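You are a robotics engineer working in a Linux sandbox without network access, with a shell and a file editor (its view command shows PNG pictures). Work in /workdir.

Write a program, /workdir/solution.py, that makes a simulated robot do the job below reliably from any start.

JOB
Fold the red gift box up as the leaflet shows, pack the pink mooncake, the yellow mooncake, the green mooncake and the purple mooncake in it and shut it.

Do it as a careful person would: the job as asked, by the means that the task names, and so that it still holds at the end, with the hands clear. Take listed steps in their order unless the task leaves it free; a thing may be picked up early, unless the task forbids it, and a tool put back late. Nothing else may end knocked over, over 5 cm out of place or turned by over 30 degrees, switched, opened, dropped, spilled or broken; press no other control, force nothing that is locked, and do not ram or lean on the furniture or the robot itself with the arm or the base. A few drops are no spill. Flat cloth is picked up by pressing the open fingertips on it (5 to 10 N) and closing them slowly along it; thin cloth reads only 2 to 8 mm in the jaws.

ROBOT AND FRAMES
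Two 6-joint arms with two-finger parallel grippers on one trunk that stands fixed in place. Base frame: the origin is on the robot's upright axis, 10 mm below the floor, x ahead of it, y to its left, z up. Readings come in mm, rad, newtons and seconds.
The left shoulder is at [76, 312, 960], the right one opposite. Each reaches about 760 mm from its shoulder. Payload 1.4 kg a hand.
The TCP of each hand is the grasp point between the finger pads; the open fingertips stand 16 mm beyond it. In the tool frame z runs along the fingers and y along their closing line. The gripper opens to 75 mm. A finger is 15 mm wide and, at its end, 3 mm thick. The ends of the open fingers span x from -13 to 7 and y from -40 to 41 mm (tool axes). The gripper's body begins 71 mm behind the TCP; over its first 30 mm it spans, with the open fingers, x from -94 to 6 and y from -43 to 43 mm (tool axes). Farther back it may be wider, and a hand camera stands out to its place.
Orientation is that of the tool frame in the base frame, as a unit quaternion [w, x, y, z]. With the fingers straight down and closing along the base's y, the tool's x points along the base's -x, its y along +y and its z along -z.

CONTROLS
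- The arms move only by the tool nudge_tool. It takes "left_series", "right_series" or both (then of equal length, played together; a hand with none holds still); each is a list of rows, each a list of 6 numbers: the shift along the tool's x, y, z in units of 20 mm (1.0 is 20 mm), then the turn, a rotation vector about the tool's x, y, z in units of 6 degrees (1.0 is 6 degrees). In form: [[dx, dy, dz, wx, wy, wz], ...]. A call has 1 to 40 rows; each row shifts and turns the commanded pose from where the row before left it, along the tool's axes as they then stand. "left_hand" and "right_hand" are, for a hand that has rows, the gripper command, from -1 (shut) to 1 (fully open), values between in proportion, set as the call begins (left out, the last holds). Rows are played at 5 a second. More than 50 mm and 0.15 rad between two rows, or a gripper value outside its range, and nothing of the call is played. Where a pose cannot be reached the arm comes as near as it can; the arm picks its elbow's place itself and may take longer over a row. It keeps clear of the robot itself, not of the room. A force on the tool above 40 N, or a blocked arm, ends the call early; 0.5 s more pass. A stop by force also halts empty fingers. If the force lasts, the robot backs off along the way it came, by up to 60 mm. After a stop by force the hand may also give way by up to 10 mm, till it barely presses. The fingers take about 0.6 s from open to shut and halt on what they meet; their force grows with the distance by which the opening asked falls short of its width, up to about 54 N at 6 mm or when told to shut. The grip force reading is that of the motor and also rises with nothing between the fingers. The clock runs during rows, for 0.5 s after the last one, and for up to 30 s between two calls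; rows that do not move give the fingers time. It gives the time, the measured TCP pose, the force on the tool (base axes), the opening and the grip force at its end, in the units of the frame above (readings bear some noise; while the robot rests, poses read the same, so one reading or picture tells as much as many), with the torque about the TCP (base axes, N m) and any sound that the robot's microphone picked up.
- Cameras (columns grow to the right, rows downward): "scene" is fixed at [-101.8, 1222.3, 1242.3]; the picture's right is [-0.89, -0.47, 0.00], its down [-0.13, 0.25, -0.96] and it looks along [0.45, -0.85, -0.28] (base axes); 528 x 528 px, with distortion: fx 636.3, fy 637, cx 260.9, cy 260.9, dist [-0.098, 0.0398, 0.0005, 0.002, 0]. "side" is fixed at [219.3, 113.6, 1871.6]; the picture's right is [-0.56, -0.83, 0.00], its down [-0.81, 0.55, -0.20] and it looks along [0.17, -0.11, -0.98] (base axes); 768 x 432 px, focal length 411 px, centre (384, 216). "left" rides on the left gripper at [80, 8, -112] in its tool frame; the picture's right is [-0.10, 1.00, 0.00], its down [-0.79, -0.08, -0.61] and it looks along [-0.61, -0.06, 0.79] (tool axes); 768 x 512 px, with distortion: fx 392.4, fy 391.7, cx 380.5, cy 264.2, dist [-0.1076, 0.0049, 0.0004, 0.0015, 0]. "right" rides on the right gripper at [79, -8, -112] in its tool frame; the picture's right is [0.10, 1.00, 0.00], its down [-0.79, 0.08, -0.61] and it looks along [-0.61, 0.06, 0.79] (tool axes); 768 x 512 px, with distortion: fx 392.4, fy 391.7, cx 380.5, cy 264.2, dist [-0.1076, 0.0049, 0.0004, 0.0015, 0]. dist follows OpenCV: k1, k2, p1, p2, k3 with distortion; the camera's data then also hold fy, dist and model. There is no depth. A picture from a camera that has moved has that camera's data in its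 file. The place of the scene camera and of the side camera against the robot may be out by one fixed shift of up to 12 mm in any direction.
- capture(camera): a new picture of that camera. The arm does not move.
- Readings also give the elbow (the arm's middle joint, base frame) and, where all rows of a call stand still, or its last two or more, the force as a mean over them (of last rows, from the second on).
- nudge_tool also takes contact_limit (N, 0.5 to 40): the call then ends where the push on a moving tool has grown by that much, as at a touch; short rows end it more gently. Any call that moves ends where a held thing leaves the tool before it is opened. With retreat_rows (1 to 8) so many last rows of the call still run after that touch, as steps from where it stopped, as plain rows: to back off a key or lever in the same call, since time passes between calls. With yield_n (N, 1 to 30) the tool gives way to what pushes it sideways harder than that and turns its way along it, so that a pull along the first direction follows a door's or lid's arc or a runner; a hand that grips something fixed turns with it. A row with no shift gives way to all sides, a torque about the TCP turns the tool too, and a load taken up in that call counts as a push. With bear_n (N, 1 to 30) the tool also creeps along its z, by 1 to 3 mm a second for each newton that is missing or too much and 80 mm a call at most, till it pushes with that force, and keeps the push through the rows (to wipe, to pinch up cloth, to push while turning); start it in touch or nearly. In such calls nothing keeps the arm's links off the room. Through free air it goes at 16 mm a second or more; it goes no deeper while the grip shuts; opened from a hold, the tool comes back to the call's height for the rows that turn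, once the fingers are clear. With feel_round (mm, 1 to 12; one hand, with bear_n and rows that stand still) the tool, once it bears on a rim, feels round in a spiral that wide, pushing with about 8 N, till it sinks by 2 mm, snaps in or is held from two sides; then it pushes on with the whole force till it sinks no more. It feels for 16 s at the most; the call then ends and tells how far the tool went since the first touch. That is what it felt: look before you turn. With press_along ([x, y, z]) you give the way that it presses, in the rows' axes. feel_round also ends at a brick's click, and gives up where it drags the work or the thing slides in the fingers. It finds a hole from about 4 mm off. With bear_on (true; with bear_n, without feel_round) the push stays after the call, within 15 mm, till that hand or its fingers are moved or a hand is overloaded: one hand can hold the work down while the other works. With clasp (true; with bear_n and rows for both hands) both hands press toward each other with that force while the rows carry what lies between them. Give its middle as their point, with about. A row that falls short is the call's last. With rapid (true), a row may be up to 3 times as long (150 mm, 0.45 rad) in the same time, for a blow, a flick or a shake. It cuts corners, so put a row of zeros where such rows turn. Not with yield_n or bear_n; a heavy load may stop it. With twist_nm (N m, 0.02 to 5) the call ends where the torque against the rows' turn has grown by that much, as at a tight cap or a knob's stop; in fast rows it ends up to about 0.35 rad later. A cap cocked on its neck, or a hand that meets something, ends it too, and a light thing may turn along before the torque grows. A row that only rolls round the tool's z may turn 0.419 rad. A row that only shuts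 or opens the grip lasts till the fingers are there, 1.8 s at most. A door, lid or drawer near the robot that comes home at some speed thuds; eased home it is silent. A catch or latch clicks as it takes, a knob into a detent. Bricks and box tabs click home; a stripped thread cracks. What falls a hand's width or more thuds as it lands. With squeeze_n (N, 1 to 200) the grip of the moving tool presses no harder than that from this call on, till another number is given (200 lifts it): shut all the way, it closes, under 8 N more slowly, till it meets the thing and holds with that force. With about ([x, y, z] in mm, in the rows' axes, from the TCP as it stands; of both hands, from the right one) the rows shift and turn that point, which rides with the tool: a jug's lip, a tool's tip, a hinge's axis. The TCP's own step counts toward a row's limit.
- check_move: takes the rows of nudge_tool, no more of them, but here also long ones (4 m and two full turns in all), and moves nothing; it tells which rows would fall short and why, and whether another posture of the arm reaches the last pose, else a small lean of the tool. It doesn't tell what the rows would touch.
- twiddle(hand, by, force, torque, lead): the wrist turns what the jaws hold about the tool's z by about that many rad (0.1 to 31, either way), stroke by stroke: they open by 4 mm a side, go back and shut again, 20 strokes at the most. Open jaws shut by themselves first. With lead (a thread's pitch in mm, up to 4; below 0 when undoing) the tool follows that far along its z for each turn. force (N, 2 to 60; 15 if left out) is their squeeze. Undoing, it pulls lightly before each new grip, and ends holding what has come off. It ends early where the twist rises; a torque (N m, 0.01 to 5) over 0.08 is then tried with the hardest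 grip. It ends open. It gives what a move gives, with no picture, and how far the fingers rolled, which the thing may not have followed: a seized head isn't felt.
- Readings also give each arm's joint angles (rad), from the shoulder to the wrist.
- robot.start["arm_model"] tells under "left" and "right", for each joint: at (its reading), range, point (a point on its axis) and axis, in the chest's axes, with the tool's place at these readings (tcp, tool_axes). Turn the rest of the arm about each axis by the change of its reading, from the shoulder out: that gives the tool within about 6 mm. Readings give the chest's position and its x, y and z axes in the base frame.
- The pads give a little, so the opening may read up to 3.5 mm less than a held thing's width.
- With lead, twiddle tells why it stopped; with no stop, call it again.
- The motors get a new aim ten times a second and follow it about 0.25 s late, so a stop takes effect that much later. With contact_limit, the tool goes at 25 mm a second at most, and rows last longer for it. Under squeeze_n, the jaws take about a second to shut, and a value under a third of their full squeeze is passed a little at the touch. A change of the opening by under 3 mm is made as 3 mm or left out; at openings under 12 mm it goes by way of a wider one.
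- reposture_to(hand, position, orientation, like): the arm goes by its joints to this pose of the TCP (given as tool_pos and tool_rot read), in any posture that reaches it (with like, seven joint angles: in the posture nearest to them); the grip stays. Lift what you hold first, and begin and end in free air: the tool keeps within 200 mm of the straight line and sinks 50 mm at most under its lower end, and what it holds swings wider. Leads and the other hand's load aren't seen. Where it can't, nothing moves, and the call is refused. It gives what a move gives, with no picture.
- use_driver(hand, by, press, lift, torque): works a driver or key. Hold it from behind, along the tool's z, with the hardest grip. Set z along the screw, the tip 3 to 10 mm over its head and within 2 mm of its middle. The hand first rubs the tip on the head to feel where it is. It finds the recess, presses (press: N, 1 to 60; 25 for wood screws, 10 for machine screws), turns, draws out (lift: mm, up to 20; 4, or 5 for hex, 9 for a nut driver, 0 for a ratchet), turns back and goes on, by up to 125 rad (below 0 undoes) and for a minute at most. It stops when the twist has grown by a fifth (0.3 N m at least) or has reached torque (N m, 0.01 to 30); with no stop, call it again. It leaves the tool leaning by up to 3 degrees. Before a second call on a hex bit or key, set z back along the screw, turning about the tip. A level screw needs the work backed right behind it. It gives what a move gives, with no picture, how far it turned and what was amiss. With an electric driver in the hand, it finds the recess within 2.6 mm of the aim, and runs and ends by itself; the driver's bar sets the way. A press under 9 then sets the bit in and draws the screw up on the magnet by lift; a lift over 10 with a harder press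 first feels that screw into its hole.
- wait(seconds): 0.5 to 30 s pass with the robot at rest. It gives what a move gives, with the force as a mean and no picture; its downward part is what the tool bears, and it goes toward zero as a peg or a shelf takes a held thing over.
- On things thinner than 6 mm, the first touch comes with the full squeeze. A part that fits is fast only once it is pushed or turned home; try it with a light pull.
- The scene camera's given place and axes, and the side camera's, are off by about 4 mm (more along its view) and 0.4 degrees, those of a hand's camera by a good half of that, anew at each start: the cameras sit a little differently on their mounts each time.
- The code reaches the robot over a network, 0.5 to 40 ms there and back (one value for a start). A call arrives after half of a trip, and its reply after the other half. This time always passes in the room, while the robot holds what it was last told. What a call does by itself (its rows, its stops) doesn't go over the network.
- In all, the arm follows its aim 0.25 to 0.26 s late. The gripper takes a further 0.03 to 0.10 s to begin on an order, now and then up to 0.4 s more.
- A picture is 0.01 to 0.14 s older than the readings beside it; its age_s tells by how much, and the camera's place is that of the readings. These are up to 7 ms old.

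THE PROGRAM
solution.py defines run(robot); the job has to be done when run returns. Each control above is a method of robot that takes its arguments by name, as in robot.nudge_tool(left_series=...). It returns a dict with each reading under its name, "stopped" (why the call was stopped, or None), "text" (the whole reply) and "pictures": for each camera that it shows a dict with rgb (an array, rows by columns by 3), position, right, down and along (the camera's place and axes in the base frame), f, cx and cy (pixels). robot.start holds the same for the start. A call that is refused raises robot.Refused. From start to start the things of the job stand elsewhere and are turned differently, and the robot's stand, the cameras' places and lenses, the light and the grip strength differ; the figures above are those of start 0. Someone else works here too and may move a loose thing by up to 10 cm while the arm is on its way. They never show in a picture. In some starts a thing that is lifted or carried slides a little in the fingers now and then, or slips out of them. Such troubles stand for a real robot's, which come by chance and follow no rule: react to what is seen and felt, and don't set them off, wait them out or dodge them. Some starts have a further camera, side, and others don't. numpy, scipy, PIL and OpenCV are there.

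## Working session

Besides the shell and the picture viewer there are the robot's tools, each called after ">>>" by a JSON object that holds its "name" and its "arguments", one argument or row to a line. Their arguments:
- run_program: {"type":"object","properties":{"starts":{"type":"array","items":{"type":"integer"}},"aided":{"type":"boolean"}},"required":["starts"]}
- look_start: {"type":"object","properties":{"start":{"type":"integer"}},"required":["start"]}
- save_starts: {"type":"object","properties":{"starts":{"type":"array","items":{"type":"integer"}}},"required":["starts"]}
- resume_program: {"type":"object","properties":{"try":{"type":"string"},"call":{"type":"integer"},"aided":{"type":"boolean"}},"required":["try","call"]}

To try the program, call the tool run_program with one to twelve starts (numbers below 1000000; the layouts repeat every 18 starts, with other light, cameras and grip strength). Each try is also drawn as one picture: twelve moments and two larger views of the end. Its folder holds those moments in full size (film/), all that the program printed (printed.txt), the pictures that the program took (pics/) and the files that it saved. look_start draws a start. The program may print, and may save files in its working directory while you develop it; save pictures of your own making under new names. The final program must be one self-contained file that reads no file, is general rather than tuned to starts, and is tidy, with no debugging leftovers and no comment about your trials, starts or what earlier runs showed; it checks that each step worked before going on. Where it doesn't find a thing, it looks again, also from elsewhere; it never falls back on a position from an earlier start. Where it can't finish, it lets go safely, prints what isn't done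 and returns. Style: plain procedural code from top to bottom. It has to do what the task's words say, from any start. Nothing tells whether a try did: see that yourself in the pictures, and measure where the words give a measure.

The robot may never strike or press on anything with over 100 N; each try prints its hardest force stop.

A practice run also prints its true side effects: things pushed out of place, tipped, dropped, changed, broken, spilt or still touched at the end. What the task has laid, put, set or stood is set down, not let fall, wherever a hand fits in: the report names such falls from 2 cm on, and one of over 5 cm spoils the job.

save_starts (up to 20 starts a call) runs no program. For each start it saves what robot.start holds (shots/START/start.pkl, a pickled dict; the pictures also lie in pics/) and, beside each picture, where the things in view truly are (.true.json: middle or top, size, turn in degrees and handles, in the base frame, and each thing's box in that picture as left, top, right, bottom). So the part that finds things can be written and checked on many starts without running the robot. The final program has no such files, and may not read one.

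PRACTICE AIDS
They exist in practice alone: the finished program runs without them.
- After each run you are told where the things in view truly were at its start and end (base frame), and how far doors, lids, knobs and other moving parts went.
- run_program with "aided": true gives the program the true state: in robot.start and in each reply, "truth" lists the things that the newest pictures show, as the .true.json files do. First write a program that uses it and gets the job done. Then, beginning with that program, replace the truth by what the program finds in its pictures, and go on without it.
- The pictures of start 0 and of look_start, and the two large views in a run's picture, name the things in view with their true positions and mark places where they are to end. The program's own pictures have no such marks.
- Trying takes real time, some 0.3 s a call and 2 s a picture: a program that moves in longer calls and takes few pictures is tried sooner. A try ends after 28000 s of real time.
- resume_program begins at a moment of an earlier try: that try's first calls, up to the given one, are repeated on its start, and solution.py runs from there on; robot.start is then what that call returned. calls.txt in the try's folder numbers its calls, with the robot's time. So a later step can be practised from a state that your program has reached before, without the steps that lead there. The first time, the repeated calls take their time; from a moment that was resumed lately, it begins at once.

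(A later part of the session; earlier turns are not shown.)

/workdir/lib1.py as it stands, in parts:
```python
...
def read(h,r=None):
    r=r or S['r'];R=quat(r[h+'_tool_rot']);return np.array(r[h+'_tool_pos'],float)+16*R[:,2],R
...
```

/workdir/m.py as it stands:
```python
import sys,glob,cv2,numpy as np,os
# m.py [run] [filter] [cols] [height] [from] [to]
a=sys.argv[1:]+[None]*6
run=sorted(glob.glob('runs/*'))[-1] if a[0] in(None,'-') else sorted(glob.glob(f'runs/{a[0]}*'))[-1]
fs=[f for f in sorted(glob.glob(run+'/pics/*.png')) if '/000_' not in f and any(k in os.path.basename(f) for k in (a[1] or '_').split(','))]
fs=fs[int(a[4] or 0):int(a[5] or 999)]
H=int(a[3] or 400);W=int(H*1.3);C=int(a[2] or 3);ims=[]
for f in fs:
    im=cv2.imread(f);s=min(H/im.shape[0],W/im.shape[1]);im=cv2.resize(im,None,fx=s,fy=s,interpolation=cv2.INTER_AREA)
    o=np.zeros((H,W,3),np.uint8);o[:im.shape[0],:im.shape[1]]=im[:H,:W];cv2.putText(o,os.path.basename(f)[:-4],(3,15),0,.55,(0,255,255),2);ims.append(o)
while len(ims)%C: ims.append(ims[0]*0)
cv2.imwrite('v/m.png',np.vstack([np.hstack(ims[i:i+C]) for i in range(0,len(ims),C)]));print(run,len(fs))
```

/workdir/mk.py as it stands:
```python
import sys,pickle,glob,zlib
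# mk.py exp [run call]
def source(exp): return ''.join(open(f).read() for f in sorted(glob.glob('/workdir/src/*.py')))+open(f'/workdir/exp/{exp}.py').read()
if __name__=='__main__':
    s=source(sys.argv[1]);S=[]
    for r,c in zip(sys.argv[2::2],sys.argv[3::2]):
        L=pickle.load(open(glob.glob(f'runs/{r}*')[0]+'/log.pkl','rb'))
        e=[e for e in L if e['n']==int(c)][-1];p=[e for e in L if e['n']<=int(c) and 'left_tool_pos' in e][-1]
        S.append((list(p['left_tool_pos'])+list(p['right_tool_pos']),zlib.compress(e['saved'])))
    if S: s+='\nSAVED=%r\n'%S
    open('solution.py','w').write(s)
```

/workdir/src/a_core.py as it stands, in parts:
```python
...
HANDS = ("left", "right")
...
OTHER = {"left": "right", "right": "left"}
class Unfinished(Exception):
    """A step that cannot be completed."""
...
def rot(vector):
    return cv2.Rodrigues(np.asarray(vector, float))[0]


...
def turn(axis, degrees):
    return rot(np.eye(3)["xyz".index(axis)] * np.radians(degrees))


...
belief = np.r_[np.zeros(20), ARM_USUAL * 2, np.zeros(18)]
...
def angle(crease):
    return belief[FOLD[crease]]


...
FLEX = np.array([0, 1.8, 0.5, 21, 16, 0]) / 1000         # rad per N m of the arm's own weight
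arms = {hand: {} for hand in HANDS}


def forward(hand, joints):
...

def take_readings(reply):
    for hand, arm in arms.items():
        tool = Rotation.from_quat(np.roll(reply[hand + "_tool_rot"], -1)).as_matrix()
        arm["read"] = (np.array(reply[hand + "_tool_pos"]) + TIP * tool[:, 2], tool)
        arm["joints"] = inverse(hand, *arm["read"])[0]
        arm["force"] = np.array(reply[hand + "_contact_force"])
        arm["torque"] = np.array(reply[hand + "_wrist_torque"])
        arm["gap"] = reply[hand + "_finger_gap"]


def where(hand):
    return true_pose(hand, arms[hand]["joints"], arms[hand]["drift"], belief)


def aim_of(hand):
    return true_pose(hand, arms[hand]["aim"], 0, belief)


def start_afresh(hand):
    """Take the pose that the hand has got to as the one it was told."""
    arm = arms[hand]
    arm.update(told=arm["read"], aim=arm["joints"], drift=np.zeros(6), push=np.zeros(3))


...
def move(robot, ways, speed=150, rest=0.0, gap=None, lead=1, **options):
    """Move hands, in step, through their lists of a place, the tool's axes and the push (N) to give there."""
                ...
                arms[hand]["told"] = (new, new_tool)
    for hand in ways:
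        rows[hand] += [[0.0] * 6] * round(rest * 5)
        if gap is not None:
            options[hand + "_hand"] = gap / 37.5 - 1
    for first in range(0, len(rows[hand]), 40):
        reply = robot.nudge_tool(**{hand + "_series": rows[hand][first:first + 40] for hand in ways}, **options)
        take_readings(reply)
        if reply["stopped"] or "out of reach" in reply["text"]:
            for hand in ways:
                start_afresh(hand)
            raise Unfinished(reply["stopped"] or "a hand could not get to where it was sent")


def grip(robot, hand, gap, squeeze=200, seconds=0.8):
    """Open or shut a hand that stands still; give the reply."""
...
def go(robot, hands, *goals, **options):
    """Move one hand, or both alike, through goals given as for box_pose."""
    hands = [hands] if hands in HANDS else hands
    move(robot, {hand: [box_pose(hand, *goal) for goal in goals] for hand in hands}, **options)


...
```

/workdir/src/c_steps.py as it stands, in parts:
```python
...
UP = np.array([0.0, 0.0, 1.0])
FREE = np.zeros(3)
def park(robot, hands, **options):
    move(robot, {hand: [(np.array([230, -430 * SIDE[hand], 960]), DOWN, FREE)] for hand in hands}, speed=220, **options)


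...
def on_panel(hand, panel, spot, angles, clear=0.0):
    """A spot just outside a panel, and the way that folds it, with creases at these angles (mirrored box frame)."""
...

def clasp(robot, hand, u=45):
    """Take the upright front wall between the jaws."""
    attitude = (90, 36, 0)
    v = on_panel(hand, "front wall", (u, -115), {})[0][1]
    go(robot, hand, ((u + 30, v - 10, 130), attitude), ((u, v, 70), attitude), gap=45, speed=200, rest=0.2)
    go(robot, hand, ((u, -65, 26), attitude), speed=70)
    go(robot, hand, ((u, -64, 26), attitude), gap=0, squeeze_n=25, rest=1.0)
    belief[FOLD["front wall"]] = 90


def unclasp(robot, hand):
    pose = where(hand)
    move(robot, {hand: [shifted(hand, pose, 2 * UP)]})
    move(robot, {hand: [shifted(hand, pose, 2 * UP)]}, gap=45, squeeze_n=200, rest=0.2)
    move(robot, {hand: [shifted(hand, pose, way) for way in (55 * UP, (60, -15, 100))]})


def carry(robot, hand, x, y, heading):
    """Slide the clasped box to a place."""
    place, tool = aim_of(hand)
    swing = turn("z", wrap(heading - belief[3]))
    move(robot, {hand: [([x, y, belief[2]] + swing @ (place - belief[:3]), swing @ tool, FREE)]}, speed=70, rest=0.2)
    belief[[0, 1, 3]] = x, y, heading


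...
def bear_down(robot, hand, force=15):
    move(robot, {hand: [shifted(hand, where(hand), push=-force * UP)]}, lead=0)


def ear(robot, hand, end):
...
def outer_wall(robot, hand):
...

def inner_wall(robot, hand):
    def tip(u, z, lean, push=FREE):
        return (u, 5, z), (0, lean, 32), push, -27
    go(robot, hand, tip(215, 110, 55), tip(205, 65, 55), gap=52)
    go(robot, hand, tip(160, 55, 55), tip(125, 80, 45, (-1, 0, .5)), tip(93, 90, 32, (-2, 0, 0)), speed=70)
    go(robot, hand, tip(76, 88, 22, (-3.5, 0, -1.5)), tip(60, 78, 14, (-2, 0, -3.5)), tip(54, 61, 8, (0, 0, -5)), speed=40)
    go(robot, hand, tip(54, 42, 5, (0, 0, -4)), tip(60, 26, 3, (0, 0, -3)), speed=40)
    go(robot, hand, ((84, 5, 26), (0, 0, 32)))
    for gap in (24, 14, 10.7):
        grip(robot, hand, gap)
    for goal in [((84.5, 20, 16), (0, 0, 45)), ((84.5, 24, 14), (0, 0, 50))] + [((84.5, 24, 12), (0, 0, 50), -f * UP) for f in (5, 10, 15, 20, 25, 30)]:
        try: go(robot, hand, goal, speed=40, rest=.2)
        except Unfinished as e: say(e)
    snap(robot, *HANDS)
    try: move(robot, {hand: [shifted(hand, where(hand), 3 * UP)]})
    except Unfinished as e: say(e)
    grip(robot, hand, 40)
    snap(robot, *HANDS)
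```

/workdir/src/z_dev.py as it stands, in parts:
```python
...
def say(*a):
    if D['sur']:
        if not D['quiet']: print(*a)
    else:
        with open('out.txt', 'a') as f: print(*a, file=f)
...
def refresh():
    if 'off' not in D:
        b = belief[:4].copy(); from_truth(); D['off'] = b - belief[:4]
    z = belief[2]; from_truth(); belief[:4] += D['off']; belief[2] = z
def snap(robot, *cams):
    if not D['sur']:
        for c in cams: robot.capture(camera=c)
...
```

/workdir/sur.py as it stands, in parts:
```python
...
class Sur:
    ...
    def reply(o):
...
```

```bash
cd /workdir && ./o - | cut -c1-200 | tail -n +2; python3 m.py - "" 2 400
```

```text
225 main r(86 10 12)e(-5 1 -1)F(-1 1 -2)g40.4/0 BW=87 FW=92 GM=393,332,758/-173 L=6 LBE=-17 LFE=-12 LLW=16 PM=515,-220,758/-116 PM=520,343,758/131 RBE=90 RFE=90 RGB=397,34,747/-89 RIW=109 ROW=90 RWT=6
226 main r(86 0 80)e(-2 -2 -1)F(-1 0 -2)g40.4/0 RIW=75 ROW=83 RWT=48 
227 unclasp l(46 -65 24)e(-1 1 0)F(-1 2 0)g2.4/27 RBE=85 RIW=66 ROW=51 RWT=40 
228 unclasp l(46 -65 24)e(1 -2 -1)F(-1 2 -1)g45.0/0 FW=87 RFE=85 
229 unclasp l(106 -80 122)e(-2 5 0)F(-1 1 0)g45.0/0  
230 main r(85 -10 75)e(-1 -2 -2)F(2 -2 0) RGB=394,34,747/-91 
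231 main r(85 -10 60)e(-2 -1 1)F(0 0 3) RIW=76 ROW=50 RWT=45 
232 main r(83 -12 61)e(-1 -1 -1)F(0 2 4)  
233 main r(83 -12 61)e(-1 -3 -2)F(0 1 13)  
234 main r(83 -12 61)e(-1 -5 -4)F(-1 3 17)  
235 main r(83 -12 61)e(1 -8 -6)F(0 2 22)  
236 main r(83 -12 61)e(2 -10 -11)F(0 2 26)  
237 let_go r(85 -32 90)e(-3 1 -2)F(1 0 -1) RGB=391,33,747/-93 RIW=66 RWT=40 
END t=0 BW=87 FW=87 GM=393,332,758/-173 L=6 LBE=-17 LFE=-12 LLW=16 PM=515,-220,758/-116 PM=520,343,758/131 RBE=84 RFE=85 RGB=391,33,747/-93 RIW=66 ROW=49 RWT=40 TF=1 YM=612,-121,758/-147
runs/057_start2 2
```

```bash
cd /workdir && cat > exp/h2.py <<'E'
def main(robot):
    h='right';o='left'
    refresh()
    p,R=aim_of(o);ax=turn('z',belief[3]);T=rot(ax[:,0]*np.radians(6));c=belief[:3]+ax@[0,-64,1]
    move(robot,{o:[(c+T@(p-c),T@R,-10*UP)]},rest=.4)
    for f in (0,5,10,15,20,25,30):
        try: go(robot,h,((84.5,24+.4*f,12+.3*f),(0,0,50+.15*f),-f*UP),speed=40,rest=.2)
        except Unfinished as e: say(e)
    snap(robot,*HANDS)
    try: go(robot,h,((85,20,18),(0,0,50)),rest=.4)
    except Unfinished as e: say(e)
    grip(robot,h,40)
    go(robot,h,((86,0,80),(0,0,35)),rest=3)
    snap(robot,*HANDS)
E
python3 mk.py h2 056 213
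```

```text
(no output)
```

>>> {"name": "resume_program", "arguments": {
  "try": "056_start2",
  "call": 213,
  "aided": true
}}

```text
start 2: the program ran to its end; ended at 389 s after 15 calls; force stops 0; side effects: giftbox front is still touched; picture: runs/058_start2/film.png
truly, at the start (base frame, mm): red gift box middle [308.0, 19.0, 747.0], turned -83.0 degrees; pink mooncake middle [507.0, -232.0, 758.0], turned -104.0 degrees; red gift box inside top [312.0, 19.0, 749.0], turned -83.0 degrees; yellow mooncake middle [612.0, -121.0, 758.0], turned -147.0 degrees; green mooncake middle [393.0, 332.0, 758.0], turned -173.0 degrees; purple mooncake middle [520.0, 343.0, 758.0], turned 131.0 degrees; red gift box right wall top middle [326.0, -130.0, 747.0], turned to 0.0 degrees (shut 90.0, open 0.0); red gift box right outer wall middle [322.0, -98.0, 747.0], turned to 0.0 degrees (shut 90.0, open 0.0); red gift box right inner wall middle [330.0, -161.0, 747.0], turned to 0.0 degrees (shut 90.0, open 0.0); red gift box left inner wall middle [285.0, 199.0, 747.0], turned to 0.0 degrees (shut 90.0, open 0.0); red gift box left wall top middle [289.0, 168.0, 747.0], turned to 0.0 degrees (shut 90.0, open 0.0); red gift box right front ear middle [231.0, -105.0, 747.0], turned to -0.0 degrees (shut 90.0, open 0.0); red gift box left back ear middle [385.0, 143.0, 747.0], turned to 0.0 degrees (shut 90.0, open 0.0); red gift box left outer wall middle [293.0, 136.0, 747.0], turned to 0.0 degrees (shut 90.0, open 0.0); red gift box right back ear middle [413.0, -82.0, 747.0], turned to 0.0 degrees (shut 90.0, open 0.0); red gift box front wall middle [216.0, 7.0, 747.0], turned to 0.0 degrees (shut 90.0, open 0.0)
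truly, at the end (base frame, mm): red gift box middle [398.0, 34.0, 749.0], turned -89.0 degrees; pink mooncake middle [515.0, -220.0, 758.0], turned -116.0 degrees; red gift box inside top [402.0, 34.0, 751.0], turned -89.0 degrees; yellow mooncake middle [612.0, -121.0, 758.0], turned -147.0 degrees; green mooncake middle [393.0, 332.0, 758.0], turned -173.0 degrees; purple mooncake middle [520.0, 343.0, 758.0], turned 131.0 degrees; red gift box right wall top middle [398.0, -51.0, 808.0], turned to 81.7 degrees (shut 90.0, open 0.0); red gift box front wall middle [333.0, 33.0, 776.0], turned to 89.2 degrees (shut 90.0, open 0.0); red gift box right inner wall middle [399.0, -47.0, 780.0], turned to 97.5 degrees (shut 90.0, open 0.0); red gift box left front ear middle [325.0, 146.0, 775.0], turned to -12.4 degrees (shut 90.0, open 0.0); red gift box right outer wall middle [399.0, -55.0, 779.0], turned to 89.6 degrees (shut 90.0, open 0.0); red gift box right front ear middle [363.0, -52.0, 776.0], turned to 89.6 degrees (shut 90.0, open 0.0); red gift box right back ear middle [435.0, -51.0, 779.0], turned to 89.5 degrees (shut 90.0, open 0.0); red gift box right lid wing middle [457.0, -63.0, 873.0], turned to 0.2 degrees (shut 90.0, open 0.0); red gift box left outer wall middle [396.0, 151.0, 750.0], turned to 0.3 degrees (shut 90.0, open 0.0); red gift box lid middle [456.0, 35.0, 872.0], turned to 6.0 degrees (shut 90.0, open 0.0)
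truly, parts that move: red gift box right wall top turns from 90 (shut) to 0 (open) degrees: 0 at the start, 0 to 82.4 on the way, 81.7 at the end; red gift box right outer wall turns from 90 (shut) to 0 (open) degrees: 0 at the start, 0 to 90.4 on the way, 89.6 at the end; red gift box right inner wall turns from 90 (shut) to 0 (open) degrees: 0 at the start, 0 to 114 on the way, 97.5 at the end; red gift box left inner wall turns from 90 (shut) to 0 (open) degrees: 0 at the start, 0 to 0 on the way, 0 at the end; red gift box left wall top turns from 90 (shut) to 0 (open) degrees: 0 at the start, 0 to 0.1 on the way, 0.1 at the end; red gift box right front ear turns from 90 (shut) to 0 (open) degrees: -0 at the start, -0 to 89.9 on the way, 89.6 at the end; red gift box left back ear turns from 90 (shut) to 0 (open) degrees: 0 at the start, -16.8 to 0 on the way, -16.8 at the end; red gift box left outer wall turns from 90 (shut) to 0 (open) degrees: 0 at the start, 0 to 0.3 on the way, 0.3 at the end
```

```bash
cd /workdir && ./o - | cut -c1-200 | tail -n +2; python3 m.py - "" 2 400
```

```text
214 main l(32 -51 27)e(13 -18 -4)F(4 0 14)g2.4/27 BW=87 FW=88 GM=393,332,758/-173 L=6 LBE=-17 LFE=-12 LLW=16 PM=515,-220,758/-116 PM=520,343,758/131 RBE=90 RFE=90 RGB=398,34,747/-89 RIW=114 ROW=90 RWT
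215 main r(85 24 12)e(1 -4 -1)F(1 -2 5)g10.0/2  
216 main r(85 26 13)e(0 -7 -3)F(0 -2 10)g10.0/1 RIW=110 RWT=70 
217 main r(85 28 15)e(0 -9 -6)F(0 -1 14)g10.0/0 RIW=104 RWT=76 
   SOUND ['heard: click, click']
218 main r(85 30 16)e(1 -13 -11)F(-1 -1 20)g9.6/0 RIW=100 RWT=81 
219 main r(85 32 18)e(2 -19 -17)F(-2 -2 25)g9.6/0  
220 main r(85 34 19)e(2 -23 -21)F(-4 1 27)g9.6/0  
221 main r(85 36 21)e(1 -27 -25)F(-6 1 30)g9.6/0 RWT=82 
224 main r(85 20 18)e(2 -3 -7)F(1 1 -3)g10.0/1 FW=89 RGB=398,34,750/-89t2 RIW=97 
225 grip r (40,) (82 17 15) g40.0/0  
226 main r(86 0 80)e(-1 -2 -2)F(0 -1 -1)g40.0/0  
END t=0 BW=88 FW=89 GM=393,332,758/-173 L=6 LBE=-17 LFE=-12 LLW=16 PM=515,-220,758/-116 PM=520,343,758/131 RBE=90 RFE=90 RGB=398,34,749/-89t2 RIW=98 ROW=90 RWT=82 TF=1 YM=612,-121,758/-147
runs/058_start2 4
```

```bash
cd /workdir
python3 - <<'E'
s=open('src/a_core.py').read()
s+='''

def hinged(pose, v, z, degrees, push=(0, 0, 0)):
    """A goal that is a pose swung, top toward the box's front, about a line along u."""
    heading = turn("z", belief[3])
    centre, swing = belief[:3] + heading @ [0, v, z], heading @ turn("x", degrees) @ heading.T
    return centre + swing @ (pose[0] - centre), swing @ pose[1], heading @ push
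'''
s=s.replace('''        if reply["stopped"] or "out of reach" in reply["text"]:
            for hand in ways:
                start_afresh(hand)
            raise Unfinished(reply["stopped"] or "a hand could not get to where it was sent")
''','''        if reply["stopped"] or "out of reach" in reply["text"]:
            for hand in ways:
                start_afresh(hand)
            raise Unfinished(reply["stopped"] or "a hand could not get to where it was sent")
    return reply
''')
s=s.replace('''def take_readings(reply):
''','''def take_readings(reply):
    notes["clicks"] += sum(line.count("click") for line in reply.get("text", "").splitlines() if line.startswith("heard"))
''').replace('''arms = {hand: {} for hand in HANDS}
''','''arms = {hand: {} for hand in HANDS}
notes = {"clicks": 0}
''')
open('src/a_core.py','w').write(s)
s=open('src/c_steps.py').read()
i=s.index('def inner_wall(')
s=s[:i]+'''def inner_wall(robot, hand):
    other, clicks = OTHER[hand], notes["clicks"]
    def tip(u, z, lean, push=FREE):
        return (u, 5, z), (0, lean, 32), push, -27
    move(robot, {other: [hinged(where(other), -64, 0, -3, -15 * UP)]})
    go(robot, hand, tip(215, 110, 55), tip(205, 65, 55), gap=52)
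    go(robot, hand, tip(160, 55, 55), tip(125, 80, 45, (-1, 0, .5)), tip(93, 90, 32, (-2, 0, 0)), speed=70)
    go(robot, hand, tip(76, 88, 22, (-3.5, 0, -1.5)), tip(60, 78, 14, (-2, 0, -3.5)), tip(54, 61, 8, (0, 0, -5)), speed=40)
    go(robot, hand, tip(54, 42, 5, (0, 0, -4)), tip(60, 26, 3, (0, 0, -3)), ((86, 5, 26), (0, 0, 32)), speed=40)
    for gap in (24, 14, 10.7):
        grip(robot, hand, gap)
    go(robot, hand, ((84.5, 20, 16), (0, 0, 45)), speed=40)
    move(robot, {other: [hinged(where(other), -64, 0, 5, -10 * UP)]}, rest=0.2)
    for force in (0, 7, 14, 19, 24, 29):
        go(robot, hand, ((84.5, 24 + 0.6 * force, 12 + 0.5 * force), (0, 0, 50 + 0.2 * force), -force * UP), speed=40, rest=0.2)
        if notes["clicks"] >= clicks + 2:
            break
    go(robot, hand, ((85, 20, 16), (0, 0, 50)))
    grip(robot, hand, 40)
    go(robot, hand, ((86, 0, 80), (0, 0, 35)), ((150, -20, 130), (0, 20, 20)))


def lean_lid_back(robot, hand):
    def face(a, force):
        place, normal = on_panel(hand, "lid", (35, 215), {"lid": a}, -5)
        return place, (0, 35, 52), -normal * force
    start = angle("lid") + 14
    go(robot, hand, ((150, 0, 160), (0, 35, 40)), face(start, 0), gap=0)
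    go(robot, hand, face(-15, 2), face(-45, 2), speed=70, rest=2)
    go(robot, hand, face(-20, 0), face(5, 0), ((150, 0, 160), (0, 35, 40)), speed=100)
'''
s=s.replace("def clasp(robot, hand, u=45):","def clasp(robot, hand, u=35):")
open('src/c_steps.py','w').write(s)
E
cat > exp/h2.py <<'E'
def main(robot):
    h='left';o='right'
    refresh();go(robot,'right',((150, -20, 130), (0, 20, 20)));unclasp(robot,h);park(robot,HANDS);refresh()
    clasp(robot,o);carry(robot,o,412,-5,-90);bear_down(robot,o);refresh()
    lean_lid_back(robot,h);refresh()
    ear(robot,h,'back');ear(robot,h,'front');refresh()
    outer_wall(robot,h);refresh()
    if angle(h+' outer wall')<30: return
    inner_wall(robot,h);unclasp(robot,o);park(robot,HANDS);snap(robot,'side','scene')
E
python3 mk.py h2 058 226
```

```text
(no output)
```

>>> {"name": "resume_program", "arguments": {
  "try": "058_start2",
  "call": 226,
  "aided": true
}}

```text
start 2: the program ran to its end; ended at 488 s after 49 calls; force stops 0; side effects: giftbox front is still touched; giftbox left side is still touched; giftbox left inner is still touched; giftbox left roll is still touched; picture: runs/059_start2/film.png
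truly, at the start (base frame, mm): red gift box middle [308.0, 19.0, 747.0], turned -83.0 degrees; pink mooncake middle [507.0, -232.0, 758.0], turned -104.0 degrees; red gift box inside top [312.0, 19.0, 749.0], turned -83.0 degrees; yellow mooncake middle [612.0, -121.0, 758.0], turned -147.0 degrees; green mooncake middle [393.0, 332.0, 758.0], turned -173.0 degrees; purple mooncake middle [520.0, 343.0, 758.0], turned 131.0 degrees; red gift box right wall top middle [326.0, -130.0, 747.0], turned to 0.0 degrees (shut 90.0, open 0.0); red gift box right outer wall middle [322.0, -98.0, 747.0], turned to 0.0 degrees (shut 90.0, open 0.0); red gift box right inner wall middle [330.0, -161.0, 747.0], turned to 0.0 degrees (shut 90.0, open 0.0); red gift box left inner wall middle [285.0, 199.0, 747.0], turned to 0.0 degrees (shut 90.0, open 0.0); red gift box left wall top middle [289.0, 168.0, 747.0], turned to 0.0 degrees (shut 90.0, open 0.0); red gift box right front ear middle [231.0, -105.0, 747.0], turned to -0.0 degrees (shut 90.0, open 0.0); red gift box left back ear middle [385.0, 143.0, 747.0], turned to 0.0 degrees (shut 90.0, open 0.0); red gift box left outer wall middle [293.0, 136.0, 747.0], turned to 0.0 degrees (shut 90.0, open 0.0); red gift box right back ear middle [413.0, -82.0, 747.0], turned to 0.0 degrees (shut 90.0, open 0.0); red gift box front wall middle [216.0, 7.0, 747.0], turned to 0.0 degrees (shut 90.0, open 0.0)
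truly, at the end (base frame, mm): red gift box middle [422.0, -19.0, 747.0], turned -94.0 degrees; pink mooncake middle [515.0, -220.0, 758.0], turned -116.0 degrees; red gift box inside top [426.0, -19.0, 749.0], turned -94.0 degrees; yellow mooncake middle [612.0, -121.0, 758.0], turned -147.0 degrees; green mooncake middle [393.0, 332.0, 758.0], turned -173.0 degrees; purple mooncake middle [520.0, 343.0, 758.0], turned 131.0 degrees; red gift box left outer wall middle [428.0, 70.0, 777.0], turned to 90.0 degrees (shut 90.0, open 0.0); red gift box left inner wall middle [427.0, 63.0, 779.0], turned to 110.4 degrees (shut 90.0, open 0.0); red gift box left wall top middle [427.0, 66.0, 807.0], turned to 69.7 degrees (shut 90.0, open 0.0); red gift box left front ear middle [390.0, 69.0, 777.0], turned to 89.6 degrees (shut 90.0, open 0.0); red gift box left back ear middle [464.0, 64.0, 777.0], turned to 89.6 degrees (shut 90.0, open 0.0); red gift box front wall middle [356.0, -14.0, 776.0], turned to 86.3 degrees (shut 90.0, open 0.0); red gift box right front ear middle [379.0, -101.0, 777.0], turned to 89.5 degrees (shut 90.0, open 0.0); red gift box right inner wall middle [416.0, -100.0, 778.0], turned to 97.6 degrees (shut 90.0, open 0.0); red gift box right outer wall middle [416.0, -107.0, 777.0], turned to 89.5 degrees (shut 90.0, open 0.0); red gift box right wall top middle [416.0, -104.0, 806.0], turned to 81.6 degrees (shut 90.0, open 0.0)
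truly, parts that move: red gift box right wall top turns from 90 (shut) to 0 (open) degrees: 0 at the start, 0 to 82.4 on the way, 81.6 at the end; red gift box right outer wall turns from 90 (shut) to 0 (open) degrees: 0 at the start, 0 to 90.3 on the way, 89.5 at the end; red gift box right inner wall turns from 90 (shut) to 0 (open) degrees: 0 at the start, 0 to 114 on the way, 97.6 at the end; red gift box left inner wall turns from 90 (shut) to 0 (open) degrees: 0 at the start, 0 to 110.4 on the way, 110.4 at the end; red gift box left wall top turns from 90 (shut) to 0 (open) degrees: 0 at the start, 0 to 99.3 on the way, 69.7 at the end; red gift box right front ear turns from 90 (shut) to 0 (open) degrees: -0 at the start, -0 to 89.8 on the way, 89.5 at the end; red gift box left back ear turns from 90 (shut) to 0 (open) degrees: 0 at the start, -16.8 to 144.6 on the way, 89.6 at the end; red gift box left outer wall turns from 90 (shut) to 0 (open) degrees: 0 at the start, 0 to 90.5 on the way, 90 at the end
```

```bash
cd /workdir && ./o - "[0-9)]  $" | cut -c1-170 | tail -n +3; python3 m.py - "" 2 400
```

```text
229 unclasp l(45 -68 25)e(2 -3 -1)F(-1 1 -1)g45.0/0 RGB=396,36,747/-89 
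235 carry r(80 -50 26)e(-1 -2 -3)F(-1 2 -1)g2.4/27 RGB=410,-8,748/-89 
238 lean_li l(35 130 127)e(3 -6 -7)F(1 -5 2) BW=84 L=-34 
239 lean_li l(150 0 160)e(2 4 2)F(-1 2 1) BW=88 L=-15 
242 ear l(55 37 21)e(4 0 -1)F(1 1 2) LBE=145 
243 ear l(114 35 21)e(0 15 0)F(0 -2 1) LBE=81 
247 ear l(55 -36 20)e(1 -6 -1)F(1 1 -2) LFE=152 
248 ear l(114 -34 21)e(1 9 -2)F(-1 -1 1) LBE=72 LFE=85 
251 outer_w r(35 -65 65)e(3 -2 -4)F(0 0 -2)g2.4/27 RGB=408,-11,788/-90t1 
254 outer_w r(35 -65 23)e(1 -3 1)F(2 0 5)g2.4/27 l(140 -22 41)e(2 -1 0)F(2 1 -2) LIW=4 LOW=9 LWT=4 RGB=407,-9,748/-89t1 
256 outer_w l(57 -22 98)e(10 1 -3)F(8 -3 4) LBE=90 LFE=91 LIW=2 LOW=90 LWT=7 
259 outer_w l(211 -22 123)e(2 0 -1)F(0 -1 -1) LFE=87 LOW=46 LWT=1 
260 inner_w r(38 -66 21)e(-2 0 0)F(2 -2 18)g2.4/27 FW=91 
262 inner_w l(116 5 76)e(-7 0 6)F(2 0 -1)g52.0/0 LFE=90 LIW=5 LOW=90 LWT=6 
263 inner_w l(81 5 57)e(-2 -1 -2)F(1 0 3)g52.0/1 LIW=13 LWT=78 
264 inner_w l(86 5 26)e(-10 1 4)F(0 -2 2)g52.0/0 LIW=30 LWT=99 
265 grip l (24,) (82 8 31) g22.4/4 LIW=55 
266 grip l (14,) (83 8 31) g18.2/40 LIW=67 LWT=93 
267 grip l (10.7,) (83 8 31) g17.8/52 LIW=69 
268 inner_w l(85 20 16)e(-4 -5 14)F(5 -6 11)g15.6/46 LIW=85 LWT=80 RGB=414,-14,747/-92 
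269 inner_w r(37 -64 21)e(2 3 -1)F(0 2 10)g2.4/27 FW=87 LIW=92 LWT=76 RGB=417,-17,747/-93 
270 inner_w l(85 24 12)e(-6 4 18)F(3 -7 14)g12.0/11 LIW=105 LWT=70 RGB=422,-20,747/-94 
275 inner_w l(81 26 11)e(0 0 0)F(0 -2 6)g8.4/43 LIW=110 
UNFINISHED stopped in row 2 (left hand): the held thing left the tool; the commanded pose is now the measured one
END t=488 BW=88 FW=86 GM=393,332,758/-173 L=-15 LBE=90 LFE=90 LIW=110 LLW=16 LOW=90 LWT=70 PM=515,-220,758/-116 PM=520,343,758/131 RBE=90 RFE=90 RGB=422,-19,747/-94 RIW=9
runs/059_start2 2
```

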